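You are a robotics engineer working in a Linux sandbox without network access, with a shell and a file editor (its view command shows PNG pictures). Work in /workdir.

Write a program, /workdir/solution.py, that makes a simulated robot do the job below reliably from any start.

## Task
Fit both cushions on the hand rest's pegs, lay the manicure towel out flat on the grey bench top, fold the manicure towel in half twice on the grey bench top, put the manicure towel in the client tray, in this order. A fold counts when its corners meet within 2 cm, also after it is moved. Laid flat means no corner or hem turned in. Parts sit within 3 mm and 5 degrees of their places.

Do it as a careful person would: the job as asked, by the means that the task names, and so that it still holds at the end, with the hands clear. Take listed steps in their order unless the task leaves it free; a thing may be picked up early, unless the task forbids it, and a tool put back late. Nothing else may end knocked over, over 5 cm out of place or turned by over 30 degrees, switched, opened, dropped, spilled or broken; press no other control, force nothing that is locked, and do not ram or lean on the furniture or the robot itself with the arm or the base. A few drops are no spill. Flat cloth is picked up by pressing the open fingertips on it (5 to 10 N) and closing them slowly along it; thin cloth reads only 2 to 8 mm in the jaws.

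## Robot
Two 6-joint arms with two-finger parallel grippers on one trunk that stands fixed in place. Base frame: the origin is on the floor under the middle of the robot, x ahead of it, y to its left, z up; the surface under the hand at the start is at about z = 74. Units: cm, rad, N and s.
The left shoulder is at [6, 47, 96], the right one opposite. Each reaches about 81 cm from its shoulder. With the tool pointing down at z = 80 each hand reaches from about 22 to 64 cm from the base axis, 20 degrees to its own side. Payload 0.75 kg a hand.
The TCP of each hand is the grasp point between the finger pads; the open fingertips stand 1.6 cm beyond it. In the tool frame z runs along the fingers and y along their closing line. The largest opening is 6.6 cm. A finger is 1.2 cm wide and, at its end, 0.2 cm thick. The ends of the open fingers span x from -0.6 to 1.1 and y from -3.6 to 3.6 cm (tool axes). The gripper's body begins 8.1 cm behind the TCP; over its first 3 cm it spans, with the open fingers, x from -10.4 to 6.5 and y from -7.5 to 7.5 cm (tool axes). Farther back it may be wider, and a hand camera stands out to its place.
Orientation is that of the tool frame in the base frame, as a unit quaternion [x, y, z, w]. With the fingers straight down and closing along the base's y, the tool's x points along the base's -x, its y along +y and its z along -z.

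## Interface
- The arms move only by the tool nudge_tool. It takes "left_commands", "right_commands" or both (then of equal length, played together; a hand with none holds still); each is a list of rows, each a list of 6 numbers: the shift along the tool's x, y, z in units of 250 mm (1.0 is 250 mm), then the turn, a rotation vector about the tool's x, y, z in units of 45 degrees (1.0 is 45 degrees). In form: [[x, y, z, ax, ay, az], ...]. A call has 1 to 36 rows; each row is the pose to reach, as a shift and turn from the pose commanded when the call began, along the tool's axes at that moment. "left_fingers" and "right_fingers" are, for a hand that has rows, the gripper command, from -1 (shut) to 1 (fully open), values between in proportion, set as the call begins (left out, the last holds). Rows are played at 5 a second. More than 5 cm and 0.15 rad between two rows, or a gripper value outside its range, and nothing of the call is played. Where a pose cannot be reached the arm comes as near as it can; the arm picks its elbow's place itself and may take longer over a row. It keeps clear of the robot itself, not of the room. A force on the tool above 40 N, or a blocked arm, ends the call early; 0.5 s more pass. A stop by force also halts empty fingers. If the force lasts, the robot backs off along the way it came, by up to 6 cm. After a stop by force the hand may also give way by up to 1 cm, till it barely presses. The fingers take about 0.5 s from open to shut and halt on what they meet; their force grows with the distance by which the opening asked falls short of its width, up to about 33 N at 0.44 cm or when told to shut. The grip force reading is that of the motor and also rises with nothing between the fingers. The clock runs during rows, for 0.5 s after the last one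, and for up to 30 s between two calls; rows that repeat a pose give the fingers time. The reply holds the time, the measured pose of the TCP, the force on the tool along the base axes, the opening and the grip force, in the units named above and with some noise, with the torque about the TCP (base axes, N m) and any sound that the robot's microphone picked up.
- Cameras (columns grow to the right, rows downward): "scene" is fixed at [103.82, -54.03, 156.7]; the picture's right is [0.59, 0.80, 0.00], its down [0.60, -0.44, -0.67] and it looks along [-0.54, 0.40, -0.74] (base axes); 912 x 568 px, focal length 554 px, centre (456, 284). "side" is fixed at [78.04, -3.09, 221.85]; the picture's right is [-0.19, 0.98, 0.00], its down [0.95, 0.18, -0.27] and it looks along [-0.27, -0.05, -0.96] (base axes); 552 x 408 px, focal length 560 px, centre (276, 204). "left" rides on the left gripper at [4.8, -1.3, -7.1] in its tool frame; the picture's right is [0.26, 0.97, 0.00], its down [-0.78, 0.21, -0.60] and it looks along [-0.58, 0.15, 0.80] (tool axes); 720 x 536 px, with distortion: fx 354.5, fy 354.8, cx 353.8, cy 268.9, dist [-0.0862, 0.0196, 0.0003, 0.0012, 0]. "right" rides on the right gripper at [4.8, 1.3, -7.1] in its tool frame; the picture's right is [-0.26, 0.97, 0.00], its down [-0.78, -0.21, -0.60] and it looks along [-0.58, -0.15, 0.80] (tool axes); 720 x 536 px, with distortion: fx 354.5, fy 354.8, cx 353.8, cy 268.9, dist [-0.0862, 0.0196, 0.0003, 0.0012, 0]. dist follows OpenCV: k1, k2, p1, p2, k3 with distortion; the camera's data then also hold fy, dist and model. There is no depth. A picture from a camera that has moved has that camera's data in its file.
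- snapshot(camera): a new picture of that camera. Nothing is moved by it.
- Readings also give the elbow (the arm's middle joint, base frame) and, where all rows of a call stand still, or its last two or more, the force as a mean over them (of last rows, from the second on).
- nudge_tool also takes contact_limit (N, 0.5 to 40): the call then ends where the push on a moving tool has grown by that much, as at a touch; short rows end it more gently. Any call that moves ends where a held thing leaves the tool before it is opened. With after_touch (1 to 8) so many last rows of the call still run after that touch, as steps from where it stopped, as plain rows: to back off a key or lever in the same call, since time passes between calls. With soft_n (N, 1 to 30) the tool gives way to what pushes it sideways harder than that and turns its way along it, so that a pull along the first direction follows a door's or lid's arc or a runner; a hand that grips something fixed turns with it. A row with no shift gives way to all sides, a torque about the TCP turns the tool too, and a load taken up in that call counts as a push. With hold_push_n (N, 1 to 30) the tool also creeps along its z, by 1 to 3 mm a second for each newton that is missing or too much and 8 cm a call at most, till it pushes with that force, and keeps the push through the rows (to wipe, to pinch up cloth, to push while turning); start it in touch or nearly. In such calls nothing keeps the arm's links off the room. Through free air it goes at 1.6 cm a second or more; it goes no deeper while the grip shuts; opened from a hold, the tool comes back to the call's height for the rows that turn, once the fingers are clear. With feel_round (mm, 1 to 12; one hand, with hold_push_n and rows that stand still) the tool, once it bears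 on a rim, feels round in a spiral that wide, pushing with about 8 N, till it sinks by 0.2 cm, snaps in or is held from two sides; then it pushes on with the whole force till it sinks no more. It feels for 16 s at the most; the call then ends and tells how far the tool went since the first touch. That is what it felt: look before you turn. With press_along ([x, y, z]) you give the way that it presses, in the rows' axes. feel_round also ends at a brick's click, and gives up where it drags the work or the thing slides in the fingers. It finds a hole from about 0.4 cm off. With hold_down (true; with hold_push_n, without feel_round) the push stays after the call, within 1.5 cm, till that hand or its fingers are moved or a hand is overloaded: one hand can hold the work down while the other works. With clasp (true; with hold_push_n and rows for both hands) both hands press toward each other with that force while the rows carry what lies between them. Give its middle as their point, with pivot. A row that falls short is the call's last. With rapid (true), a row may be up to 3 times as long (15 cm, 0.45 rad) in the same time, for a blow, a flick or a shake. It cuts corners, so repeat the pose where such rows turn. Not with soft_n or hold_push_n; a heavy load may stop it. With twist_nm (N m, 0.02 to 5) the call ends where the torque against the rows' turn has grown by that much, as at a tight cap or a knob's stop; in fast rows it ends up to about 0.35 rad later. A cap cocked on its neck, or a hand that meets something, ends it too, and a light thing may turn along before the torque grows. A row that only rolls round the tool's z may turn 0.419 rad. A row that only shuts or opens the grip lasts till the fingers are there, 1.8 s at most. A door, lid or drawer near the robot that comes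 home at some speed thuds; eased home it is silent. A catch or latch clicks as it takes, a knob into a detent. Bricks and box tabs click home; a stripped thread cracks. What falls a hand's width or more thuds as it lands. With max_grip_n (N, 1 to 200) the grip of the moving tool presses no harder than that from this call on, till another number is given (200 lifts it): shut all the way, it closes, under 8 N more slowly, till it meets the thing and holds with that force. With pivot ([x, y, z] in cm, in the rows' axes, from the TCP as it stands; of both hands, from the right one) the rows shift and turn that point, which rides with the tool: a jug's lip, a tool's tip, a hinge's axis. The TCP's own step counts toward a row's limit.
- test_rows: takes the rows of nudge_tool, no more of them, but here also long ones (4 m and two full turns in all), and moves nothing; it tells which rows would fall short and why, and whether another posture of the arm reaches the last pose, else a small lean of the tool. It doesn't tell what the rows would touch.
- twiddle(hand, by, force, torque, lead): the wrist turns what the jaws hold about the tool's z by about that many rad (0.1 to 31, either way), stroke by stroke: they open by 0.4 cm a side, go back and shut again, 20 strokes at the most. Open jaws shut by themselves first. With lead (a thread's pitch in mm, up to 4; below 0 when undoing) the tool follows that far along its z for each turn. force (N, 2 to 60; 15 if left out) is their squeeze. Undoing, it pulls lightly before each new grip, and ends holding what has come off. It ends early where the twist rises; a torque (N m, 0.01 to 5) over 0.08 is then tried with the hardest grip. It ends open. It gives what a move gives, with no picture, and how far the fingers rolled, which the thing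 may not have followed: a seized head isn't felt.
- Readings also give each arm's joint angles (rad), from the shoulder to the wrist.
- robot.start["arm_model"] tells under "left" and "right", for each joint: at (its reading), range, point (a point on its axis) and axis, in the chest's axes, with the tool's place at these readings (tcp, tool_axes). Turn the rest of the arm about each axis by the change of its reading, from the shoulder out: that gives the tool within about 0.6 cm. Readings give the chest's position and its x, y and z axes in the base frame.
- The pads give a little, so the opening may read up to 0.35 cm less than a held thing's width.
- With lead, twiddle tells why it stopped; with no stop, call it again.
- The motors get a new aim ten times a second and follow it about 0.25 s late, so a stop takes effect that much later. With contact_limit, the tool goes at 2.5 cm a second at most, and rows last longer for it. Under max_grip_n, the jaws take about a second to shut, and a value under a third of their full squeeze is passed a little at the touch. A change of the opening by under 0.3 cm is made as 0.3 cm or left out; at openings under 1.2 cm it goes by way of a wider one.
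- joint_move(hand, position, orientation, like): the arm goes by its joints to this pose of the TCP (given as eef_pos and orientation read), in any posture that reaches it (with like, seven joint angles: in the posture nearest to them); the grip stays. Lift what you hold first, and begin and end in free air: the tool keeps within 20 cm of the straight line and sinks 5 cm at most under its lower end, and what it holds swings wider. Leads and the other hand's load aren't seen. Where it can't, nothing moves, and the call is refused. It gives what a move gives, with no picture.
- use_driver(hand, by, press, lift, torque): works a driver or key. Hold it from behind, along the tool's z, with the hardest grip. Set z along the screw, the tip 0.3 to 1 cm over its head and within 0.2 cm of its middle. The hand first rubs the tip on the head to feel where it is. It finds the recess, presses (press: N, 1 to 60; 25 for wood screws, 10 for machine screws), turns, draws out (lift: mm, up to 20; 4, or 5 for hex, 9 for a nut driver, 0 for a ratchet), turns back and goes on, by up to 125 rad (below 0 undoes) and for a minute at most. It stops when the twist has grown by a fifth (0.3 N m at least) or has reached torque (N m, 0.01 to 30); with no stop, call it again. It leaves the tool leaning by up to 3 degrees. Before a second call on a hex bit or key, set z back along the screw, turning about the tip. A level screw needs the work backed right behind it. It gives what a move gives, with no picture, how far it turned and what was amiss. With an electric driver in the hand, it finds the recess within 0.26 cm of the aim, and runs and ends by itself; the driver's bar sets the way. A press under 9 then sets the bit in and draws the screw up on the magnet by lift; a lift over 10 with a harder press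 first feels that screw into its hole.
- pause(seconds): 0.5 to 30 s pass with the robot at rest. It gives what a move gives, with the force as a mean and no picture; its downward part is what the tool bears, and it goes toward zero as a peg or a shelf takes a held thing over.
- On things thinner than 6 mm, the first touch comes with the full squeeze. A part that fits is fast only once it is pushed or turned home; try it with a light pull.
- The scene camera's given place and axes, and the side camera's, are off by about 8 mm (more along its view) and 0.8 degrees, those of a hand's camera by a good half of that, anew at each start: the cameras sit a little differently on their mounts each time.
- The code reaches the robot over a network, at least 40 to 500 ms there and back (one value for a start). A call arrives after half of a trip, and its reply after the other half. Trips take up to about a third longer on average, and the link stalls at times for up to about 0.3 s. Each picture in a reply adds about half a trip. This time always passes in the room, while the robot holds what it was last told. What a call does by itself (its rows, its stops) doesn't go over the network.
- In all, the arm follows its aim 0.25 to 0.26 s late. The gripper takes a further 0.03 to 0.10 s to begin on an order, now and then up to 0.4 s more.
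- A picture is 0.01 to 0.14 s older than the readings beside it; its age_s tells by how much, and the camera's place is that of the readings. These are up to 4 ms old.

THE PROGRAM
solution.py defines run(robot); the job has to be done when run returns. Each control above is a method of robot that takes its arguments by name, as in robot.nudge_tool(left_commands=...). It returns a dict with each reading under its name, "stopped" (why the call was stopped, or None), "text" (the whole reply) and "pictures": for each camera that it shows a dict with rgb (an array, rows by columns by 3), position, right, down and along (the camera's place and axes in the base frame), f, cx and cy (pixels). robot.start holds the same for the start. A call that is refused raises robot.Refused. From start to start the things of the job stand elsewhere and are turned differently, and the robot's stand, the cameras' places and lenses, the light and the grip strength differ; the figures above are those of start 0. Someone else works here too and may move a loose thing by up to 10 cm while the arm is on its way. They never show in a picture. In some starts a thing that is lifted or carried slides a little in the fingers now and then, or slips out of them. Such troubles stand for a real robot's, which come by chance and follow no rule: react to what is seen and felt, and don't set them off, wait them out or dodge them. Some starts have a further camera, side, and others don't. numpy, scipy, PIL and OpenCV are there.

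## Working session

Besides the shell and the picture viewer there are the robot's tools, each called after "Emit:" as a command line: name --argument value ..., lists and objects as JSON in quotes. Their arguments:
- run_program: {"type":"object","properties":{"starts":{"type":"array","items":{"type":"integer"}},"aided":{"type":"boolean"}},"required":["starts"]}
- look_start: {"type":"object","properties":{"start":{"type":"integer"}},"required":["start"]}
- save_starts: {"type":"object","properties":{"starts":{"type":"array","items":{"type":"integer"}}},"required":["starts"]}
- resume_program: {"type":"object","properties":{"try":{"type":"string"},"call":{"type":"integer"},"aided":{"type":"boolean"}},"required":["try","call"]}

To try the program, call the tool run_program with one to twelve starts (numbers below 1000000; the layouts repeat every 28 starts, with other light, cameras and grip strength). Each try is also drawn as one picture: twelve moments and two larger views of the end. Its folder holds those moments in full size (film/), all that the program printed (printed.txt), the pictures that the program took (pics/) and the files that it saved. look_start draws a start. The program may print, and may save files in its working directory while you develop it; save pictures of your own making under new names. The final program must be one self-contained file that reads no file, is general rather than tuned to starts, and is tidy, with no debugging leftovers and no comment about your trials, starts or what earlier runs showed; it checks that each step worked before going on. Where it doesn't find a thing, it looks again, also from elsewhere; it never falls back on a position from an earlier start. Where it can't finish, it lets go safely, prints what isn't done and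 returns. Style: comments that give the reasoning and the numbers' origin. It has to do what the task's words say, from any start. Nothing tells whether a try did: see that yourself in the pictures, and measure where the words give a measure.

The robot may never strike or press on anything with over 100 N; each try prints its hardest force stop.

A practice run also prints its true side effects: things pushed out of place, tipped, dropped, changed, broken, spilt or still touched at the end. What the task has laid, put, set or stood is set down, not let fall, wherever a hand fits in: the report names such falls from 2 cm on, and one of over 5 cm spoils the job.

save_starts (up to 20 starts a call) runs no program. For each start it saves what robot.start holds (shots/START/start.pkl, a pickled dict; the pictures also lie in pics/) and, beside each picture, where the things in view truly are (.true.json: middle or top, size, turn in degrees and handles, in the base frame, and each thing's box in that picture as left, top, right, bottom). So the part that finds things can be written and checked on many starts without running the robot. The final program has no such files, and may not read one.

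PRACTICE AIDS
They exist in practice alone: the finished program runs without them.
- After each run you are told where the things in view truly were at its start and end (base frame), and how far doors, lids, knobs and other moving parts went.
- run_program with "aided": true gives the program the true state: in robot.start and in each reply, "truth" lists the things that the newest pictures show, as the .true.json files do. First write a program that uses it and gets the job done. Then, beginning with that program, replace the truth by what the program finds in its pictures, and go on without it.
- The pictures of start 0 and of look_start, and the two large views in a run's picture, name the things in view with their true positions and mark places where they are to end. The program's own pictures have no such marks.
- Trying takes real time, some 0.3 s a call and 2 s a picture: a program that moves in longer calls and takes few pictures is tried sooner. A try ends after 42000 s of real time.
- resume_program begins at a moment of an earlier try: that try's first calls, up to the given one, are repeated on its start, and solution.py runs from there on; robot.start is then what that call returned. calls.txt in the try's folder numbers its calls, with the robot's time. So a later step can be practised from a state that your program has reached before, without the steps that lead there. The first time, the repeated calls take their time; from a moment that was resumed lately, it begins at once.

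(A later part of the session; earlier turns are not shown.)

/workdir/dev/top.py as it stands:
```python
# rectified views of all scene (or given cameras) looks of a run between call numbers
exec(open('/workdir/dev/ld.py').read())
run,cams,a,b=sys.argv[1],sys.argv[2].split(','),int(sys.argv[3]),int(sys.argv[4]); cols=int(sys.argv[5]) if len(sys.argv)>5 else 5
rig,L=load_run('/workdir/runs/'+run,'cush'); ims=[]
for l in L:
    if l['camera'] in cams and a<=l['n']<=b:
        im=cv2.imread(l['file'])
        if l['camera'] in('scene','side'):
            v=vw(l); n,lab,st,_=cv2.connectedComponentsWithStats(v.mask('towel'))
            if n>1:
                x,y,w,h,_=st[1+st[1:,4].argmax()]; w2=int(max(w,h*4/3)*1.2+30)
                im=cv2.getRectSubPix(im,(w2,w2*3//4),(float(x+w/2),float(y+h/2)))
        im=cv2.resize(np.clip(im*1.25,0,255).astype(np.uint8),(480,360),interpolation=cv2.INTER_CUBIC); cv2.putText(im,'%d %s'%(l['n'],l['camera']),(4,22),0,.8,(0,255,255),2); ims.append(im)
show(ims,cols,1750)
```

```bash
cd /workdir; for r in 078_start5; do cut -c1-190 runs/$r/log.txt | sed -n '/checkpoint cush/,/^Traceback/p' | grep -v "^  press \|^  shut\|^tray\|route\|spotted\|wall\|slid\|stretch\|eased"; done
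```

```text
== checkpoint cush call 105
heap right [ 51. -16.]
fetched n128 t178 w399 jaws 6.60 6.53 | (40.7 9.5 0.1) (37.9 -5.5 0.1) (41.2 -0.8 1.8) (54.2 -1.9 0.1) open 0.2 top 7.0 D 17.67 5.99 15.26 13.16 10.45 16.69
heap left [42.  6.]
OVER the hanging towel is not to be seen
over n146 t207 w607 jaws 0.77 6.53 | (43.1 -3.3 44.8) (38.6 -13.2 44.0) (39.0 -13.2 47.3) (43.0 -16.6 48.7) open 0.11 top 58.2 D 13.86 3.32 10.90 5.43 11.00 7.28
heap left [40.  1.]
OVER the hanging towel is not to be seen
over n174 t260 w957 jaws 0.57 6.53 | (43.2 -1.1 47.0) (37.5 -9.3 42.3) (35.3 -12.2 45.4) (40.1 -14.8 47.3) open 0.11 top 58.1 D 14.05 4.78 11.04 5.78 13.72 7.87
heap left [41. -2.]
OVER the hanging towel is not to be seen
over n201 t312 w1293 jaws 0.75 6.53 | (44.3 -0.9 50.0) (37.6 -12.1 40.6) (32.6 -14.6 48.3) (37.0 -14.0 50.0) open 0.11 top 57.7 D 15.00 9.52 16.08 4.75 18.10 9.61
heap left [43.  0.]
hang 17.6 n230 t371 w1626 jaws 0.55 6.53 | (41.0 2.7 20.9) (36.8 -6.1 7.6) (36.5 -11.0 15.6) (38.5 -13.6 17.9) open 0.12 top 28.7 D 16.76 9.39 16.49 4.01 15.36 12.85
dipped n233 t375 w1659 jaws 0.53 6.53 | (42.0 28.2 8.7) (35.7 8.8 0.3) (33.5 12.8 2.3) (38.9 11.6 0.6) open 0.14 top 12.1 D 18.73 4.98 22.06 5.79 18.72 4.26
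dip 0 [34.75  7.02] 17.6
 tip left [33.77 12.62] -110
hang 31.9 n273 t445 w2124 jaws 0.26 6.58 | (43.6 -3.7 15.0) (39.5 -4.9 36.8) (39.6 -7.0 42.6) (31.9 -5.9 11.7) open 0.09 top 44.6
dipped n276 t449 w2150 jaws 0.26 6.58 | (41.7 10.4 1.3) (37.9 22.7 20.0) (39.8 18.0 22.8) (34.6 3.5 1.4) open 0.18 top 24.7 D 9.90 5.79 22.70 26.37 22.88 26.93
dip 1 [39.67 -0.49] 31.9
 tip left [38.87  4.79] -86
hang 38.2 n298 t495 w2355 jaws 0.24 6.58 | (36.3 -14.3 41.7) (36.9 -1.1 14.6) (39.0 -6.6 20.3) (43.2 -5.9 51.8) open 0.12 top 54.2
dipped n301 t500 w2378 jaws 0.22 6.58 | (44.6 16.9 14.2) (33.4 1.3 1.0) (36.6 9.3 0.9) (41.9 20.3 26.4) open 0.22 top 32.2
dip 2 [39.32  0.2 ] 38.2
 tip left [36.66  2.42] -113
hang 40.0 n323 t547 w2578 jaws 0.26 6.58 | (41.1 -6.2 20.8) (39.8 -3.4 50.8) (39.8 -5.9 32.4) (38.5 -13.9 12.2) open 0.17 top 53.6
dipped n326 t551 w2604 jaws 0.26 6.58 | (39.4 12.6 0.2) (40.3 21.1 32.9) (40.7 16.6 11.3) (35.2 -0.9 0.7) open 0.2 top 33.0
dip 3 [39.25 -2.54] 40.0
 tip right [41.05 -1.6 ] -77
== checkpoint diag call 338
  up 41.2 n347 t586 w2798 jaws 0.26 0.31 | (36.8 -17.8 23.3) (39.7 17.1 36.1) (38.5 1.0 19.3) (37.4 -29.2 34.5) open 0.17 top 39.3
  lay start n352 t596 w2856 jaws 0.26 0.31 | (61.3 -18.0 9.5) (62.8 16.4 23.4) (62.2 2.1 5.0) (61.3 -28.2 20.0) open 0.17 top 25.2
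  laid n355 t601 w2886 jaws 0.26 0.31 | (44.5 -18.8 0.1) (33.8 16.6 2.0) (50.2 2.8 1.7) (30.4 -26.7 2.2) open 0.47 top 3.5
  flaps scene [(array([16.16,  8.74]), 24), (array([ 12.46, -12.55]), -31)]
  flaps side [(array([16.72,  9.6 ]), 24), (array([ 12.46, -12.5 ]), -32)]
== checkpoint M call 357
  hem right [-4.14 -2.18] 112 0.168 0.85
  hem left [-4.14 -2.18] -118 0.011 0.14
upper right
 tip right [ 47.09 -16.89] -25
adjacent n374 t632 w3101 jaws 0.26 0.22 | (47.3 -17.4 0.8) (33.5 16.9 2.1) (50.5 4.2 1.6) (28.4 -24.2 1.5) open 0.49 top 2.9
  up 32.5 n380 t641 w3164 jaws 0.26 0.22 | (42.7 -25.1 36.0) (41.1 11.9 37.2) (39.8 11.4 14.8) (38.4 -24.8 14.4) open 0.18 top 37.9
  lay start n385 t650 w3215 jaws 0.26 0.22 | (32.5 -26.5 22.6) (31.2 10.1 23.9) (29.6 10.4 1.9) (28.3 -25.8 0.8) open 0.17 top 24.5
  laid n388 t654 w3244 jaws 0.26 0.22 | (55.7 -26.5 3.2) (54.4 10.3 4.9) (31.1 11.8 0.1) (32.0 -27.3 1.3) open 0.83 top 5.2
  patch [44.38 -7.85] -1.4 [26.86 38.4 ] 1224 [-1.36 -1.04 -0.03  0.76  0.89] flaw 1.34
sheet None n395 t664 w3262 jaws 6.60 6.56 | (57.9 -26.1 0.1) (57.4 11.4 0.3) (31.2 11.8 0.1) (32.0 -27.3 1.3) open 0.93 top 2.1
== checkpoint rough0 call 395
  patch [44.37 -8.74] -2.4 [27.6 39.8] 194 [-0.23 -0.14  0.01  0.13  0.17] flaw 0.17
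  patch [44.36 -7.12] 3.3 [27.6 39.8] 191 [-0.16 -0.11 -0.01  0.1   0.23] flaw 0.16
  hem 39.5 True
  pinched n412 t689 w3359 jaws 0.24 0.24 | (57.3 -26.8 0.1) (56.2 12.1 0.4) (34.6 11.3 0.1) (33.8 -27.4 0.1) open 0.88 top 1.9
  up n418 t698 w3410 jaws 0.24 0.24 | (43.3 -25.0 5.3) (45.1 13.8 6.3) (42.6 13.9 27.6) (42.5 -25.5 26.3) open 0.09 top 29.3
  lay start n423 t707 w3464 jaws 0.24 0.24 | (63.4 -24.9 0.3) (66.1 13.5 0.6) (62.7 13.7 21.4) (62.7 -25.2 19.9) open 0.11 top 23.4
  laid n426 t711 w3493 jaws 0.24 0.24 | (62.0 -24.2 0.1) (60.1 14.8 0.1) (38.7 14.1 1.9) (38.1 -25.4 0.4) open 0.85 top 3.1
  down n428 t713 w3510 jaws 0.24 0.24 | (62.5 -23.9 0.1) (60.0 14.8 0.1) (39.8 13.9 0.7) (38.9 -25.6 0.1) open 0.81 top 2.0
  patch [44.27 -5.37] 2.0 [26.84 39.35] 1143 [-0.74 -0.62 -0.01  0.4   0.64] flaw 0.72
  patch [44.62 -5.39] 2.9 [26.83 39.35] 585 [-0.65 -0.55 -0.01  0.35  0.64] flaw 0.64
  corner left -1 0.82 0.70
  corner left 1 0.37 0.37
  patch [44.03 -5.37] 2.4 [26.85 39.35] 558 [-0.18 -0.12  0.04  0.37  0.54] flaw 0.49
  corner right -1 0.21 0.19
  corner right 1 0.25 0.20
sheet [('left', np.float64(0.82))] n437 t724 w3557 jaws 6.60 6.60 | (58.4 -24.0 0.1) (55.9 15.1 0.1) (30.6 14.4 0.1) (30.8 -25.0 0.2) open 0.97 top 1.4
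== checkpoint rough1 call 437
  hover 0.56
  skimmed n449 t740 w3606 jaws 6.60 6.60 | (58.4 -24.0 0.1) (55.9 15.1 0.1) (30.4 14.1 0.1) (30.8 -25.0 0.2) open 0.96 top 1.6
  pressed n451 t742 w3617 jaws 6.60 6.60 | (58.4 -24.0 0.1) (55.9 15.1 0.1) (30.4 14.1 0.0) (30.8 -25.0 0.2) open 0.96 top 1.5
  patch [44.23 -5.36] 2.0 [26.91 39.35] 1148 [-0.46 -0.33  0.    0.38  0.55] flaw 0.54
  patch [44.58 -5.36] 2.9 [26.9  39.35] 584 [-0.37 -0.31 -0.01  0.27  0.52] flaw 0.45
  corner left -1 0.39 0.32
  corner left 1 0.35 0.38
  patch [44.   -5.37] 2.4 [26.92 39.35] 564 [-0.19 -0.13  0.03  0.31  0.47] flaw 0.43
  corner right -1 0.24 0.20
  corner right 1 0.23 0.20
sheet [] n457 t748 w3631 jaws 6.60 6.60 | (58.4 -24.0 0.1) (55.9 15.1 0.1) (30.0 14.2 0.1) (30.8 -25.0 0.2) open 0.97 top 1.4
== checkpoint flat call 457
  strip at [33.65 -2.86] ease 0.51
  patch [44.58 -5.36] 2.9 [26.9  39.35] 584 [-0.37 -0.31 -0.01  0.27  0.52] flaw 0.45
  patch [44.   -5.37] 2.4 [26.92 39.35] 564 [-0.19 -0.13  0.03  0.31  0.47] flaw 0.43
  pinched n477 t776 w3780 jaws 0.24 0.24 | (56.5 -24.4 0.1) (54.5 14.7 0.1) (31.4 14.2 0.1) (33.1 -25.4 0.3) open 0.87 top 1.8
  hanging n481 t782 w3819 jaws 0.24 0.24 | (44.4 -25.1 6.1) (44.1 14.1 5.9) (43.1 14.5 5.8) (44.2 -24.9 6.0) open 0.09 top 19.7 D 0.30 1.08 39.20 39.42 39.62 39.00
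  lay start n485 t788 w3846 jaws 0.24 0.24 | (54.0 -25.4 1.2) (56.4 13.6 1.8) (55.2 14.1 1.5) (53.9 -25.3 1.1) open 0.1 top 15.1 D 0.17 1.33 39.08 39.42 39.52 38.99
  laid n488 t792 w3873 jaws 0.24 0.24 | (47.2 -25.1 0.2) (46.3 14.1 0.5) (45.9 14.3 0.6) (46.8 -25.0 0.1) open 0.47 top 2.1 D 0.42 0.46 39.21 39.31 39.42 39.11
  patch [39.86 -3.33] -0.4 [13.95 39.73] 1492 [-0.35 -0.25 -0.01  0.41  0.58] flaw 0.58
strip n496 t805 w3939 jaws 6.53 6.53 | (46.7 -22.5 0.2) (46.0 16.5 0.5) (45.7 16.6 0.6) (46.3 -22.4 0.1) open 0.5 top 1.4 D 0.42 0.33 39.01 39.01 39.11 38.90
== checkpoint strip call 496
  ease 0.30
  hover 0.50
  pinched n529 t848 w4198 jaws 0.31 0.48 | (48.1 -19.1 0.1) (45.8 14.4 0.5) (45.6 14.6 0.5) (47.6 -19.2 0.1) open 0.45 top 2.9 D 0.51 0.28 33.58 33.86 33.79 33.65
  hanging n533 t855 w4246 jaws 0.31 0.46 | (46.9 -2.7 7.0) (46.0 -0.3 6.8) (45.8 -1.4 5.9) (46.3 -2.3 6.6) open 0.06 top 25.6 D 0.82 1.44 2.57 1.24 2.03 2.03
  lay start n537 t861 w4289 jaws 0.29 0.46 | (46.7 15.2 1.6) (46.1 17.7 2.1) (45.7 16.9 1.1) (46.4 15.3 1.4) open 0.07 top 19.6 D 0.37 1.34 2.62 1.77 2.03 2.52
  laid n540 t866 w4328 jaws 0.29 0.48 | (44.0 3.6 0.1) (42.8 4.9 0.8) (42.4 5.2 0.8) (43.2 4.1 0.3) open 0.25 top 2.4 D 0.96 0.50 1.90 1.45 2.37 1.02
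  patch [38.61 -4.86] 3.6 [14.09 19.96] 567 [-0.58 -0.25 -0.01  0.21  0.28] flaw 0.48
packet n548 t884 w4372 jaws 6.60 6.60 | (45.0 3.8 0.2) (43.9 5.3 0.8) (43.6 5.6 0.8) (44.2 4.4 0.3) open 0.26 top 1.8 D 1.00 0.42 1.95 1.43 2.36 1.07
== checkpoint packet call 548
  patch [38.47 -4.77] 3.7 [14.09 19.96] 619 [-0.44 -0.33  0.02  0.24  0.66] flaw 0.57
apex n563 t906 w4458 jaws 6.60 0.68 | (44.7 3.8 0.2) (43.3 5.0 0.9) (43.2 5.5 0.8) (43.9 4.4 0.4) open 0.24 top 3.0 D 1.02 0.52 1.97 1.36 2.35 0.98
  draw [ 52.09 -54.81] yaw -6.957764206499078 1.9905890037078888
drawn n567 t916 w4571 jaws 6.60 2.49 | (44.0 -33.9 0.6) (43.0 -35.0 1.2) (42.3 -34.5 1.2) (43.5 -34.2 0.8) open 0.26 top 3.3 D 0.62 0.86 1.60 1.30 1.90 1.02
  patch [ 48.41 -44.63] 61.1 [13.99 18.98] 574 [-1.1  -0.82 -0.01  0.64  0.86] flaw 1.08
packet n571 t920 w4578 jaws 6.60 6.58 | (44.0 -33.9 0.6) (43.0 -35.0 1.2) (42.3 -34.5 1.2) (43.5 -34.2 0.8) open 0.26 top 3.3 D 0.62 0.86 1.60 1.30 1.90 1.02
  inside [-4.52 -3.6  -3.49 -3.16]
end n587 t942 w4638 jaws 6.60 6.58 | (34.8 -27.2 0.6) (34.5 -28.6 1.3) (33.7 -28.5 1.3) (34.6 -27.7 0.8) open 0.26 top 2.9 D 0.57 0.81 1.59 1.30 1.84 1.03 tray {'centre': [44.5, -35.1, 75.1]
```

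View /workdir/runs/078_start5/film.png

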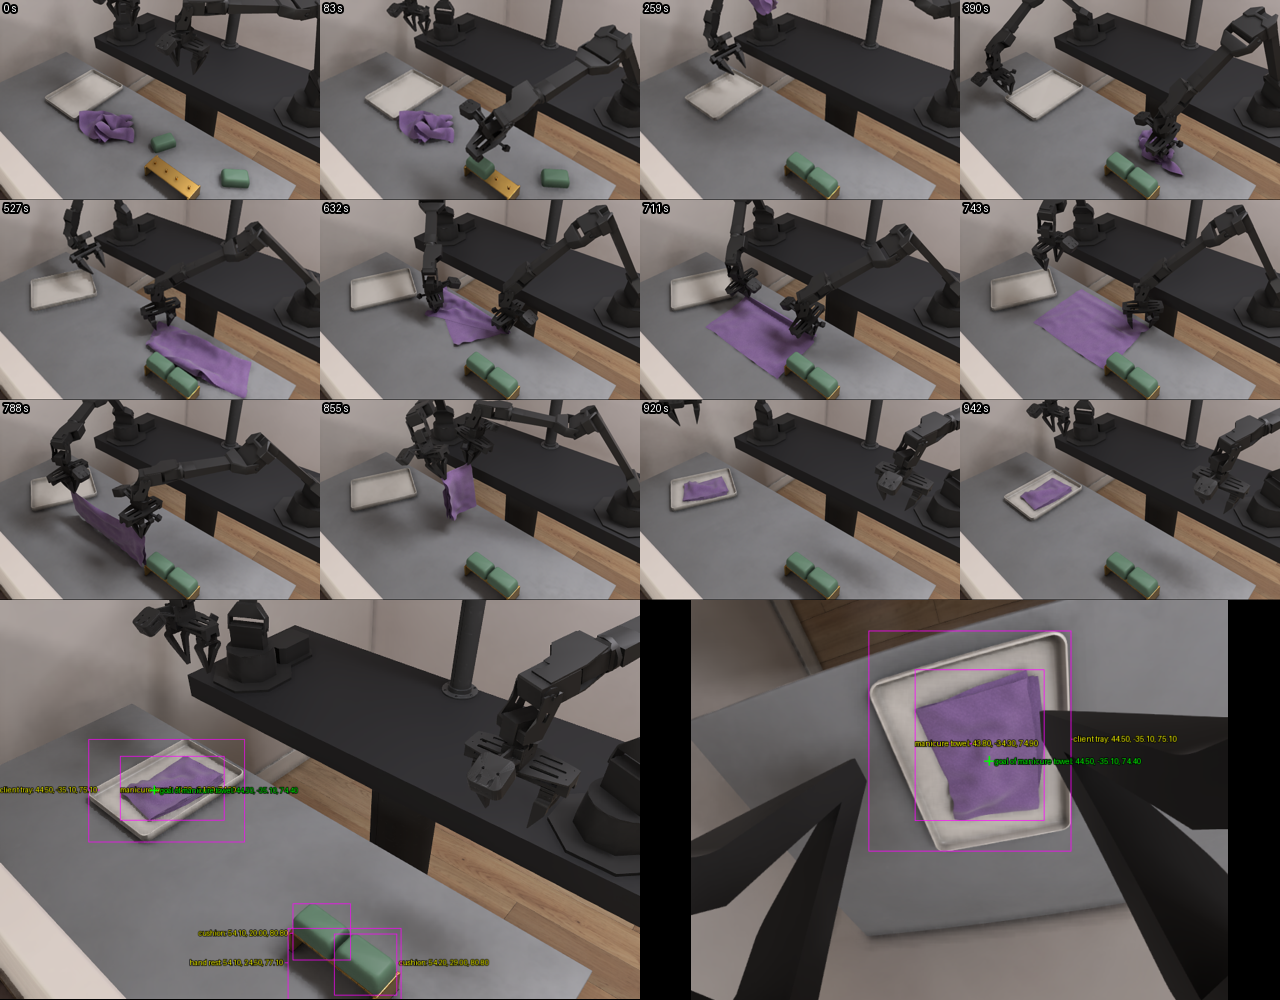

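```bash
cd /workdir; for r in 078_start0; do cut -c1-190 runs/$r/log.txt | sed -n '/checkpoint cush/,/^Traceback/p' | grep -v "^  shut\|^tray\|route\|spotted\|wall\|slid\|stretch\|eased" | awk '/checkpoint strip/{p=1} p||!/^  press /'; done
```

```text
== checkpoint cush call 106
heap left [45. -3.]
hang 30.0 n126 t172 w395 jaws 0.26 6.59 | (44.9 -4.1 32.4) (46.4 -6.4 11.6) (42.8 -12.1 6.9) (49.2 -3.6 26.2) open 0.12 top 40.8
dipped n129 t177 w420 jaws 0.26 6.59 | (44.2 22.0 20.1) (44.5 9.0 0.1) (36.7 0.7 0.2) (51.7 19.2 9.2) open 0.16 top 25.6
dip 0 [37.02  0.03] 30.0
 tip left [37.15  3.23] -89
hang 39.0 n165 t257 w833 jaws 0.29 6.56 | (40.2 -6.8 13.4) (46.4 -4.5 34.4) (43.8 -3.8 50.9) (40.3 -15.3 21.3) open 0.1 top 54.2
dipped n168 t261 w861 jaws 0.29 6.56 | (39.2 -2.5 0.8) (44.6 20.7 9.3) (45.3 20.6 32.1) (49.7 4.5 0.8) open 0.18 top 32.1
dip 1 [38.72 -1.76] 39.0
 tip left [40.85  0.37] -90
hang 39.4 n189 t308 w1033 jaws 0.26 6.56 | (43.2 -4.3 51.7) (43.9 -4.3 23.3) (45.5 -11.1 12.8) (45.3 -6.1 32.4) open 0.09 top 54.3
dipped n192 t313 w1059 jaws 0.26 6.56 | (44.7 19.5 32.6) (45.1 14.4 0.1) (47.2 -4.0 1.4) (44.5 17.3 8.6) open 0.14 top 32.6
dip 2 [45.27 -4.91] 39.4
 tip left [50.66  0.59] -65
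hang 36.7 n213 t360 w1205 jaws 0.19 6.56 | (37.8 -4.8 16.4) (44.2 -5.7 39.7) (43.7 -7.3 50.4) (44.2 -6.6 23.6) open 0.08 top 55.8
dipped n216 t365 w1227 jaws 0.19 6.56 | (44.3 2.0 1.5) (47.2 17.1 12.2) (43.0 19.7 26.8) (47.3 5.4 0.8) open 0.13 top 29.8 D 4.59 15.41 18.73 29.98 30.90 16.34
dip 3 [44.64  0.84] 36.7
 tip left [47.04  1.41] -78
hang 35.4 n239 t414 w1418 jaws 0.38 6.56 | (44.1 -4.4 41.7) (46.6 -11.7 14.7) (43.4 -10.5 8.4) (51.7 -9.6 32.1) open 0.09 top 45.6
dipped n242 t418 w1440 jaws 0.38 6.56 | (45.0 20.4 28.2) (47.7 5.8 0.1) (42.8 -7.2 1.0) (50.1 20.8 13.1) open 0.19 top 28.9
dip 4 [40.86 -7.45] 35.4
 tip left [35.88 -0.7 ] -133
hang 41.6 n263 t467 w1602 jaws 0.19 6.56 | (41.2 -8.5 11.2) (44.9 -3.3 28.1) (45.3 -3.6 50.4) (42.2 -7.8 19.1) open 0.1 top 53.6
dipped n266 t471 w1624 jaws 0.19 6.56 | (42.5 0.9 2.5) (42.5 22.4 7.4) (44.9 21.6 34.2) (38.8 18.3 0.1) open 0.16 top 34.3
dip 5 [44.73  0.86] 41.6
 tip right [43.66  1.  ] -84
== checkpoint diag call 279
  up 45.1 n290 t512 w1814 jaws 0.19 0.26 | (43.9 -29.3 39.7) (45.6 -1.4 19.2) (43.6 19.2 35.2) (43.6 -14.0 19.9) open 0.15 top 39.7
  lay start n295 t523 w1885 jaws 0.19 0.26 | (65.7 -29.4 25.7) (69.2 -1.1 5.1) (67.6 18.8 22.3) (67.2 -14.3 5.4) open 0.16 top 25.7
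  laid n298 t528 w1915 jaws 0.19 0.26 | (37.8 -28.8 4.0) (56.3 -0.7 0.2) (37.1 18.0 0.4) (53.1 -12.4 0.2) open 0.5 top 4.0
  flaps scene [(array([18.1 ,  4.83]), 14), (array([14.99, -7.35]), -27)]
  flaps side [(array([17.96,  4.84]), 14), (array([14.8 , -7.38]), -28)]
== checkpoint M call 300
  hem right [-4.84 -1.53] 127 0.009 0.22
  hem left [-4.84 -1.53] -136 0.069 1.00
upper left
 tip left [56.36  5.13] 12
adjacent n316 t560 w2093 jaws 0.22 0.26 | (37.7 -21.0 3.9) (55.0 4.8 0.1) (36.2 20.3 0.1) (53.3 -5.3 0.2) open 0.48 top 3.9
  up 29.8 n322 t570 w2164 jaws 0.22 0.26 | (45.1 -21.4 39.4) (44.1 8.6 33.3) (45.6 13.2 16.0) (45.2 -21.2 14.1) open 0.15 top 39.4
  lay start n327 t579 w2230 jaws 0.22 0.26 | (34.9 -22.5 26.3) (34.2 7.0 19.7) (34.5 12.0 2.8) (35.0 -22.8 0.8) open 0.16 top 26.3
  laid n330 t583 w2259 jaws 0.22 0.26 | (58.4 -22.9 7.0) (57.6 6.8 0.5) (37.8 14.3 0.1) (37.4 -25.0 0.1) open 0.69 top 7.0
  patch [48.11 -5.76] -6.0 [25.87 37.28] 1205 [-4.58 -4.32 -0.2   2.33  4.39] flaw 4.58
sheet None n337 t594 w2282 jaws 6.59 6.53 | (62.9 -23.1 1.8) (62.1 3.2 0.1) (37.8 14.2 0.1) (37.4 -25.0 0.1) open 0.78 top 3.1
== checkpoint rough0 call 337
  patch [41.88 -9.55] -26.5 [27.6 39.8] 244 [-2.25 -2.14 -0.19  0.52  0.56] flaw 2.21
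  patch [49.54 -3.81] 5.6 [27.6 39.8] 186 [-0.09 -0.06  0.    0.08  0.11] flaw 0.09
  hem 39.7 False
  pinched n356 t625 w2419 jaws 0.22 0.26 | (61.5 -24.4 0.1) (61.9 3.3 0.1) (40.0 14.1 0.1) (39.3 -24.7 0.1) open 0.75 top 3.1
  up 39.3 n364 t637 w2481 jaws 0.19 0.22 | (44.9 -25.7 13.6) (42.1 11.1 16.0) (44.4 13.3 33.0) (43.4 -26.6 34.3) open 0.11 top 37.5
  lay start n369 t646 w2545 jaws 0.19 0.22 | (34.1 -27.0 0.4) (31.7 9.9 2.9) (33.8 12.1 19.8) (32.9 -27.8 21.2) open 0.1 top 24.3
  laid n372 t650 w2583 jaws 0.22 0.22 | (37.3 -26.4 1.8) (39.7 12.6 0.2) (55.2 11.6 1.2) (56.5 -28.2 2.0) open 0.72 top 5.0
  patch [50.09 -7.92] -4.6 [22.85 39.49] 1257 [-1.07 -0.49 -0.    0.19  0.29] flaw 0.99
sheet None n379 t656 w2602 jaws 6.59 6.53 | (37.3 -26.7 1.9) (40.2 12.2 0.2) (55.8 9.9 0.7) (55.8 -28.4 0.4) open 0.81 top 2.4
== checkpoint rough1 call 379
  patch [52.76 -8.11] -4.1 [27.6 39.8] 214 [-0.1  -0.08 -0.    0.06  0.1 ] flaw 0.09
  patch [52.37 -7.82] -3.6 [27.6 39.8] 211 [-0.18 -0.16 -0.01  0.45  0.54] flaw 0.47
  hem 39.6 True
  pinched n397 t686 w2736 jaws 0.26 0.26 | (39.7 -27.6 0.8) (42.3 11.8 0.1) (54.1 9.9 0.7) (54.1 -28.7 0.4) open 0.69 top 2.4
  up n403 t694 w2796 jaws 0.26 0.26 | (46.1 -25.4 28.5) (47.3 14.1 26.1) (50.1 13.0 5.9) (49.1 -25.7 7.2) open 0.1 top 29.8
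  lay start n408 t704 w2850 jaws 0.26 0.26 | (65.5 -25.8 21.5) (67.9 13.0 19.5) (71.7 11.8 0.4) (70.8 -26.1 2.1) open 0.14 top 23.9
  laid n411 t708 w2876 jaws 0.26 0.26 | (42.2 -25.5 2.3) (42.3 14.1 0.1) (65.8 13.0 0.3) (63.9 -26.4 0.1) open 0.84 top 3.0
  down n413 t710 w2890 jaws 0.26 0.26 | (43.1 -25.6 1.0) (42.9 14.1 0.1) (66.2 13.1 0.3) (64.0 -26.4 0.1) open 0.82 top 2.1
  patch [48.59 -4.98] -1.0 [27.68 39.85] 1195 [-0.17 -0.15 -0.01  0.22  0.34] flaw 0.34
  patch [48.66 -4.98] -1.0 [27.7  39.85] 554 [-0.18 -0.11  0.05  0.18  0.22] flaw 0.21
  corner left -1 0.04 -0.04
  corner left 1 0.14 0.11
  patch [48.47 -4.99] -0.7 [27.67 39.85] 641 [-0.16 -0.14 -0.03  0.1   0.26] flaw 0.25
  corner right -1 0.04 0.06
  corner right 1 0.17 0.10
sheet [] n422 t722 w2935 jaws 6.59 6.56 | (34.2 -24.9 0.7) (34.8 14.7 0.2) (62.2 14.2 0.3) (61.5 -25.4 0.1) open 1.0 top 0.9
== checkpoint flat call 422
  strip at [34.3  -3.42] ease 0.45
  patch [48.66 -4.98] -1.0 [27.7  39.85] 554 [-0.18 -0.11  0.05  0.18  0.22] flaw 0.21
  patch [48.47 -4.99] -0.7 [27.67 39.85] 641 [-0.16 -0.14 -0.03  0.1   0.26] flaw 0.25
  pinched n439 t750 w3081 jaws 0.26 0.26 | (36.4 -25.0 0.6) (37.4 14.8 0.3) (60.6 14.2 0.3) (59.7 -25.4 0.1) open 0.88 top 1.9
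  hanging n443 t757 w3129 jaws 0.22 0.22 | (47.5 -25.3 6.1) (48.3 14.3 5.9) (50.8 14.3 6.3) (49.5 -25.1 5.9) open 0.08 top 19.7 D 2.02 2.53 39.61 39.42 39.74 39.42
  lay start n447 t763 w3160 jaws 0.22 0.22 | (54.1 -25.6 1.3) (54.4 14.0 1.1) (57.0 14.1 1.5) (56.1 -25.4 1.1) open 0.09 top 14.8 D 2.02 2.63 39.60 39.51 39.81 39.44
  laid n450 t767 w3190 jaws 0.22 0.22 | (46.8 -25.6 0.1) (47.3 14.2 0.1) (47.5 14.2 0.4) (47.4 -25.3 0.1) open 0.47 top 2.2 D 0.67 0.36 39.80 39.50 39.81 39.50
  patch [40.67 -3.8 ] 0.9 [14.15 39.93] 1332 [-0.26 -0.17  0.01  0.17  0.26] flaw 0.26
strip n458 t775 w3222 jaws 6.53 6.59 | (47.2 -23.8 0.1) (46.9 15.6 0.1) (47.1 15.6 0.5) (47.7 -23.5 0.1) open 0.51 top 1.2 D 0.58 0.45 39.40 39.11 39.40 39.11
== checkpoint strip call 458
  ease 0.38
  press right [-0.1   0.08  0.7 ] level 0.6 roll 0.3 head 1 lean 20
  press left [0.1  0.36 2.03] level -2.3 roll -1.9 head -179 lean 30
  hover 0.52
  pinched n490 t822 w3459 jaws 0.00 0.29 | (48.6 -22.2 0.1) (49.0 13.5 0.1) (49.1 13.5 0.5) (49.0 -22.0 0.1) open 0.49 top 2.7 D 0.45 0.41 35.70 35.50 35.71 35.50
  patch [41.15 -4.52] -1.8 [13.98 39.15] 1530 [-0.78 -0.61 -0.02  0.52  0.61] flaw 0.78
strip n499 t836 w3514 jaws 6.59 6.59 | (47.5 -24.0 0.1) (48.9 13.7 0.1) (48.9 13.8 0.5) (47.8 -23.8 0.1) open 0.51 top 1.5 D 0.36 0.41 37.73 37.62 37.83 37.52
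  ease 0.36
  press right [-0.07  0.03  0.69] level 0.4 roll 0.6 head -2 lean 20
  press left [0.   0.01 0.79] level 0.3 roll 0.2 head -182 lean 30
  hover 0.37
  pinched n524 t878 w3795 jaws 0.38 0.38 | (48.5 -21.9 0.1) (48.9 10.8 0.1) (48.7 10.9 0.5) (48.7 -21.8 0.2) open 0.44 top 3.3 D 0.24 0.46 32.70 32.70 32.80 32.60
  hanging n528 t886 w3847 jaws 0.38 0.38 | (48.9 -5.4 7.0) (48.9 -3.2 7.4) (49.4 -1.7 7.9) (48.8 -7.7 7.4) open 0.07 top 26.3 D 2.34 1.66 2.24 6.05 3.84 4.50
  lay start n532 t893 w3890 jaws 0.35 0.38 | (48.7 11.4 1.3) (47.4 13.2 1.4) (48.8 14.7 2.6) (48.5 9.2 1.5) open 0.08 top 19.5 D 2.22 2.38 2.22 5.62 3.55 4.15
  laid n535 t900 w3938 jaws 0.35 0.35 | (46.7 1.5 0.2) (46.1 2.0 0.3) (46.6 1.7 0.8) (47.1 1.0 0.1) open 0.24 top 3.1 D 0.65 0.77 0.79 1.11 0.64 1.43
  patch [40.67 -6.79] -3.4 [13.89 19.6 ] 657 [-0.44 -0.29  0.    0.16  0.39] flaw 0.40
packet n543 t917 w3987 jaws 6.53 6.56 | (48.0 1.9 0.2) (47.5 2.4 0.3) (48.0 2.2 0.8) (48.3 1.3 0.1) open 0.25 top 2.7 D 0.68 0.73 0.71 1.18 0.67 1.37
== checkpoint packet call 543
  patch [40.87 -6.41] -3.9 [13.9  19.61] 540 [-0.66 -0.17  0.07  0.33  0.51] flaw 0.61
  press right [-0.01  0.09  0.3 ] level 1.2 roll 0.9 head 41 lean 0
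  patch [40.36 -7.19] 1.6 [13.9  19.61] 762 [-0.49 -0.36 -0.    0.3   0.6 ] flaw 0.58
  press right [-0.04  0.08  0.25] level 0.2 roll -0.1 head 47 lean 0
  patch [40.7  -7.54] 8.5 [13.89 19.61] 665 [-0.35 -0.28  0.01  0.37  0.58] flaw 0.52
  press right [-0.07  0.03  0.25] level 0.2 roll -0.4 head 53 lean 0
OVER the fingers do not get hold of the folded towel
over n593 t1006 w4398 jaws 6.53 5.18 | (45.8 1.8 0.4) (45.0 2.3 0.4) (45.0 2.2 0.8) (46.2 1.3 0.1) open 0.26 top 2.6 D 0.71 0.41 0.94 1.66 0.98 1.59
Traceback (most recent call last):
```

```bash
cd /workdir; for r in 078_start26; do cut -c1-190 runs/$r/log.txt | sed -n '/checkpoint cush/,/^Traceback/p' | grep -v "^  press \|^  shut\|^tray\|route\|spotted\|wall\|slid\|stretch\|eased"; done
```

```text
== checkpoint cush call 150
heap right [ 39. -21.]
fetched n172 t233 w591 jaws 6.61 6.57 | (37.9 6.4 0.1) (37.4 -1.0 2.7) (51.1 1.5 0.1) (45.0 7.5 0.1) open 0.2 top 7.3
heap left [40.  8.]
OVER the hanging towel is not to be seen
over n191 t266 w791 jaws 0.65 6.57 | (39.6 -9.4 44.2) (36.5 -5.5 45.8) (40.9 -11.9 41.7) (40.2 -9.8 51.9) open 0.12 top 58.8 D 7.73 8.78 5.23 10.44 3.77 8.33
heap left [39. -1.]
hang 21.0 n221 t332 w1157 jaws 0.38 6.57 | (40.5 -2.8 19.1) (35.6 -2.7 9.8) (44.4 -11.0 5.4) (41.7 -9.9 25.7) open 0.12 top 30.8
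dipped n224 t336 w1180 jaws 0.38 6.57 | (39.8 24.0 7.2) (32.3 10.3 0.1) (45.7 -1.8 0.1) (41.4 15.5 9.8) open 0.22 top 15.9
dip 0 [45.15 -2.9 ] 21.0
 tip left [44.89  2.4 ] -92
hang 31.1 n261 t402 w1465 jaws 0.32 6.55 | (38.0 -5.9 9.9) (40.1 -5.0 30.3) (39.7 -4.8 40.7) (32.7 -6.0 13.3) open 0.1 top 44.4
dipped n264 t406 w1487 jaws 0.32 6.55 | (40.3 -3.6 0.1) (39.7 16.9 9.2) (40.1 19.7 23.4) (34.0 7.7 0.9) open 0.22 top 25.8
dip 1 [36.34 -5.48] 31.1
 tip left [41.04 -0.8 ] -61
hang 39.3 n286 t456 w1668 jaws 0.25 6.55 | (38.8 -3.2 50.0) (42.4 -7.7 21.1) (34.4 -8.6 13.3) (41.1 -4.2 35.1) open 0.11 top 54.4
dipped n289 t460 w1692 jaws 0.25 6.55 | (39.5 22.0 32.5) (45.0 13.2 0.1) (35.3 0.7 0.6) (42.3 20.9 11.5) open 0.17 top 33.0
dip 2 [33.96 -0.24] 39.3
 tip left [36.04  1.37] -87
hang 38.8 n311 t508 w1881 jaws 0.27 6.55 | (45.0 -12.2 12.6) (43.5 -11.5 34.1) (39.9 -4.4 49.3) (37.3 -2.7 20.7) open 0.09 top 54.1
dipped n314 t513 w1903 jaws 0.25 6.55 | (43.5 -7.5 0.4) (45.7 16.3 9.8) (40.0 22.0 30.7) (40.2 11.1 0.1) open 0.17 top 31.6
dip 3 [43.44 -7.08] 38.8
 tip left [49.46 -2.43] -69
hang 38.5 n335 t559 w2055 jaws 0.25 6.55 | (40.9 -4.1 50.9) (41.9 -4.7 21.5) (37.1 -8.2 14.0) (42.9 -5.9 38.5) open 0.1 top 55.7
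dipped n338 t564 w2090 jaws 0.25 6.55 | (40.8 21.1 30.2) (37.7 16.1 0.1) (36.1 -2.2 0.9) (41.4 20.9 14.2) open 0.15 top 32.1
dip 4 [34.3  -3.22] 38.5
 tip left [36.05 -0.89] -59
hang 38.2 n359 t610 w2256 jaws 0.27 6.55 | (35.1 -14.2 13.6) (41.9 -3.0 36.8) (39.7 -3.1 50.4) (43.7 -7.1 22.1) open 0.1 top 54.9
dipped n362 t614 w2285 jaws 0.25 6.55 | (36.8 -7.6 1.7) (36.5 21.1 11.5) (39.9 21.4 31.1) (42.5 10.1 0.1) open 0.18 top 31.1
dip 5 [37.85 -6.38] 38.2
 tip left [40.56 -3.05] -85
hang 38.4 n384 t660 w2450 jaws 0.38 6.55 | (39.8 -4.3 50.9) (40.1 -3.5 21.8) (37.6 -10.1 13.9) (41.9 -9.2 38.6) open 0.09 top 55.3
dipped n387 t665 w2476 jaws 0.38 6.55 | (39.7 20.7 30.5) (36.5 14.3 0.1) (37.6 -3.9 1.2) (42.7 17.8 13.4) open 0.15 top 32.7
dip 6 [36.95 -3.94] 38.4
 tip right [38.53 -3.08] -58
== checkpoint diag call 399
  up 46.3 n411 t708 w2698 jaws 0.38 0.29 | (38.8 9.4 35.0) (37.8 -22.7 20.9) (39.4 -40.4 39.1) (40.8 -7.4 23.8) open 0.13 top 39.1
  lay start n416 t718 w2763 jaws 0.38 0.29 | (62.3 8.5 22.6) (60.7 -22.7 6.6) (61.8 -39.8 25.4) (63.7 -6.8 10.2) open 0.13 top 25.7
  laid n419 t723 w2796 jaws 0.38 0.29 | (32.9 8.6 1.7) (45.2 -23.3 0.1) (32.7 -39.6 3.4) (47.2 -7.5 1.2) open 0.45 top 3.7
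  flaps scene [(array([13.77, -9.87]), -27), (array([13.83, 10.54]), 31)]
  flaps side [(array([ 13.5 , -10.41]), -29), (array([13.87, 10.  ]), 29)]
== checkpoint M call 421
  hem right [-2.78  2.33] 120 0.008 0.90
  hem left [-2.78  2.33] -121 0.072 0.05
upper left
 tip left [47.71 -1.7 ] 35
adjacent n437 t756 w2989 jaws 0.22 0.29 | (29.2 12.0 1.2) (44.8 -17.9 0.1) (32.4 -33.6 3.4) (46.9 -4.2 1.0) open 0.49 top 3.4
  up 32.4 n443 t766 w3050 jaws 0.22 0.29 | (43.2 4.4 17.3) (37.3 -29.0 13.6) (41.0 -32.5 38.5) (39.9 0.8 34.3) open 0.16 top 38.5
  lay start n448 t775 w3110 jaws 0.20 0.29 | (29.7 4.5 3.8) (27.1 -30.8 0.4) (30.5 -33.8 25.5) (29.0 -0.3 21.0) open 0.17 top 25.5
  laid n451 t779 w3136 jaws 0.22 0.29 | (31.7 3.7 0.4) (31.9 -32.4 3.1) (53.8 -34.2 6.5) (53.1 -0.7 1.4) open 0.77 top 6.5
  patch [ 43.44 -16.17] -2.8 [24.71 35.56] 1091 [-3.88 -2.36 -0.07  1.37  2.88] flaw 3.74
sheet None n458 t791 w3167 jaws 6.59 6.59 | (32.0 3.7 0.3) (31.8 -32.5 3.0) (56.6 -34.4 1.8) (53.7 -1.2 1.1) open 0.81 top 3.1
== checkpoint rough0 call 458
  patch [ 43.07 -18.75] -8.0 [27.6 39.8] 231 [-0.48 -0.44  0.03  0.75  0.97] flaw 0.81
  patch [ 44.32 -14.09] 0.9 [27.6 39.8] 136 [-1.28 -1.04 -0.01  0.2   0.33] flaw 0.94
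  hem 37.1 True
  pinched n481 t823 w3295 jaws 0.22 0.27 | (32.6 2.9 2.2) (32.8 -32.7 1.4) (54.1 -36.5 1.4) (53.1 -0.5 1.2) open 0.83 top 3.1
  up 34.7 n487 t833 w3350 jaws 0.22 0.27 | (37.1 4.5 32.9) (38.0 -32.4 34.0) (41.1 -33.8 14.9) (41.5 3.9 17.1) open 0.1 top 37.8
  lay start n492 t841 w3397 jaws 0.22 0.27 | (27.1 3.3 19.9) (27.5 -33.8 21.0) (28.6 -36.0 1.7) (29.4 2.4 3.1) open 0.09 top 24.6
  laid n495 t846 w3421 jaws 0.22 0.27 | (49.4 2.1 0.8) (50.4 -34.4 2.7) (33.2 -35.5 0.1) (36.3 1.9 0.1) open 0.69 top 5.3
  patch [ 45.82 -16.05] -2.1 [22.6  39.22] 1170 [-0.89 -0.25 -0.03  0.28  0.56] flaw 0.75
Traceback (most recent call last):
```

View /workdir/runs/078_start0/film.png

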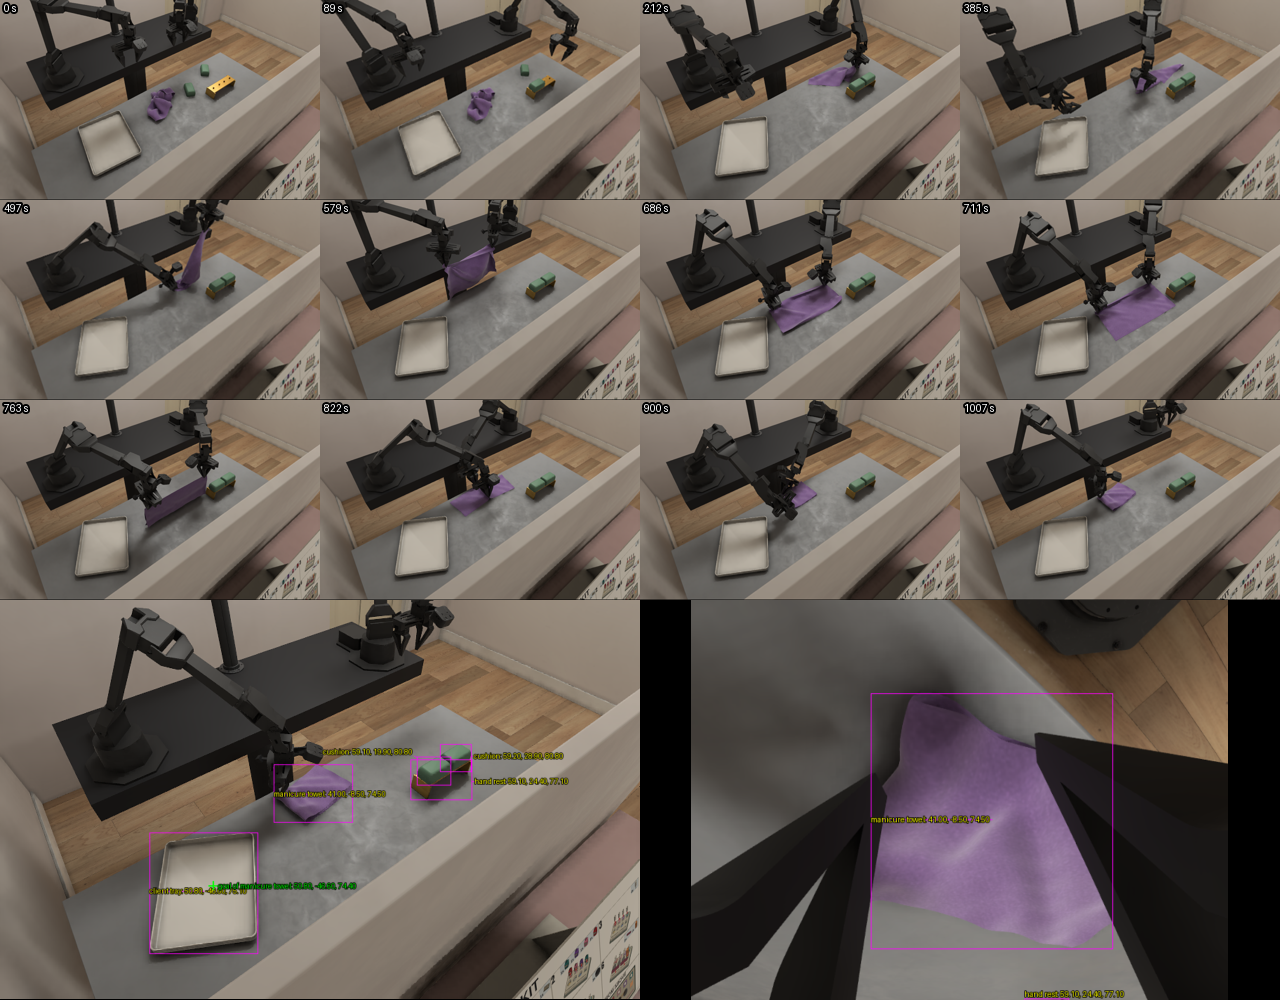

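```bash
cd /workdir; for r in 078_start0 078_start5; do sed -n '/checkpoint strip/,$p' runs/$r/log.txt | grep "shut\|press\|hover\|route\|slid\|wall\|^tray" | cut -c1-170; echo; done; sed -n '455,530p' runs/078_start0/calls.txt | cut -c1-200 | head -80; ls runs/078_start0 runs/078_start0/film
```

```text
  press right [-0.1   0.08  0.7 ] level 0.6 roll 0.3 head 1 lean 20
  press left [0.1  0.36 2.03] level -2.3 roll -1.9 head -179 lean 30
  hover 0.52
  shut ('left', 'right') [0.0, 0.29]
  press right [-0.07  0.03  0.69] level 0.4 roll 0.6 head -2 lean 20
  press left [0.   0.01 0.79] level 0.3 roll 0.2 head -182 lean 30
  hover 0.37
  shut ('left', 'right') [0.38, 0.38]
tray [ 51.32 -46.37   2.65] 93 [0. 0.]
  press right [-0.01  0.09  0.3 ] level 1.2 roll 0.9 head 41 lean 0
  shut ['right'] [0.29]
  press right [-0.04  0.08  0.25] level 0.2 roll -0.1 head 47 lean 0
  shut ['right'] [1.5]
  press right [-0.07  0.03  0.25] level 0.2 roll -0.4 head 53 lean 0
  shut ['right'] [0.35]

  press right [0.04 0.12 0.58] level 0.1 roll 0.3 head -0 lean 10
  press left [ 0.07 -0.13  0.62] level 0.1 roll 0.0 head -180 lean 20
  hover 0.50
  shut ('left', 'right') [0.31, 0.48]
tray [ 48.73 -45.58   2.66] 91 [0.04 0.09]
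  press right [0.03 0.02 0.28] level 0.1 roll -0.2 head 49 lean 0
  shut ['right'] [1.3]
tray [ 48.78 -45.6    2.65] 93 [0.03 0.07]
tray [ 48.78 -45.58   2.65] 93 [0.01 0.01]
  route 2.234343043583632 (array([ 11.2, -11. ]), np.float64(4.431812362928292)) [-4.53 10.78  0.53]
  wall 0.26
  slid [ 0.53 -0.18 -0.18] [ 0.03 -0.69 -1.29] 0.26
tray [ 44.57 -35.12   0.01] 96 [0.04 0.07]

455 774.8 s nudge_tool
456 775.0 s snapshot
457 775.2 s snapshot
458 775.5 s snapshot
459 780.5 s nudge_tool
460 781.5 s nudge_tool
461 783.4 s nudge_tool
462 785.2 s nudge_tool
463 786.2 s nudge_tool
464 787.3 s nudge_tool
465 788.4 s nudge_tool
466 789.5 s nudge_tool
467 791.8 s nudge_tool
468 792.6 s nudge_tool
469 793.5 s nudge_tool
470 794.3 s nudge_tool
471 795.2 s nudge_tool
472 796.0 s nudge_tool
473 796.9 s nudge_tool
474 797.9 s nudge_tool
475 799.0 s nudge_tool
476 800.0 s nudge_tool
477 801.1 s nudge_tool
478 801.9 s nudge_tool
479 802.8 s nudge_tool
480 803.6 s nudge_tool
481 804.5 s nudge_tool
482 808.5 s nudge_tool
483 810.5 s nudge_tool
484 811.4 s nudge_tool
485 812.4 s nudge_tool
486 813.2 s nudge_tool
487 814.1 s nudge_tool
488 820.5 s nudge_tool
489 821.9 s nudge_tool
490 822.0 s snapshot
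491 823.0 s nudge_tool
492 824.8 s nudge_tool
493 827.0 s nudge_tool
494 828.9 s nudge_tool
495 831.4 s nudge_tool
496 836.2 s nudge_tool
497 836.4 s snapshot
498 836.6 s snapshot
499 836.9 s snapshot
500 842.0 s nudge_tool
501 843.1 s nudge_tool
502 844.9 s nudge_tool
503 846.8 s nudge_tool
504 847.8 s nudge_tool
505 848.9 s nudge_tool
506 849.9 s nudge_tool
507 851.0 s nudge_tool
508 853.2 s nudge_tool
509 854.3 s nudge_tool
510 855.9 s nudge_tool
511 857.8 s nudge_tool
512 858.8 s nudge_tool
513 859.9 s nudge_tool
514 860.9 s nudge_tool
515 862.0 s nudge_tool
516 867.1 s nudge_tool
517 869.1 s nudge_tool
518 870.5 s nudge_tool
519 872.2 s nudge_tool
520 873.5 s nudge_tool
521 874.4 s nudge_tool
522 877.0 s nudge_tool
523 877.9 s nudge_tool
524 878.0 s snapshot
525 882.8 s nudge_tool
526 884.9 s nudge_tool
527 886.1 s nudge_tool
528 886.3 s snapshot
529 889.4 s nudge_tool
530 890.6 s nudge_tool
runs/078_start0:
calls.txt
cp_M.pkl
cp_cush.pkl
cp_diag.pkl
cp_flat.pkl
cp_packet.pkl
cp_rough0.pkl
cp_rough1.pkl
cp_strip.pkl
film
film.png
log.txt
looks.pkl
pics
printed.txt
solution.py
times.txt

runs/078_start0/film:
00_0s.png
01_89s.png
02_212s.png
03_385s.png
04_497s.png
05_579s.png
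06_686s.png
07_711s.png
08_763s.png
09_822s.png
10_900s.png
11_1007s.png
```

```bash
cd /workdir; python3 dev/top.py 078_start0 right 540 600 3; cp v/a.png v/b.png; python3 dev/top.py 078_start0 right 100 280 6
```

```text
(no output)
```

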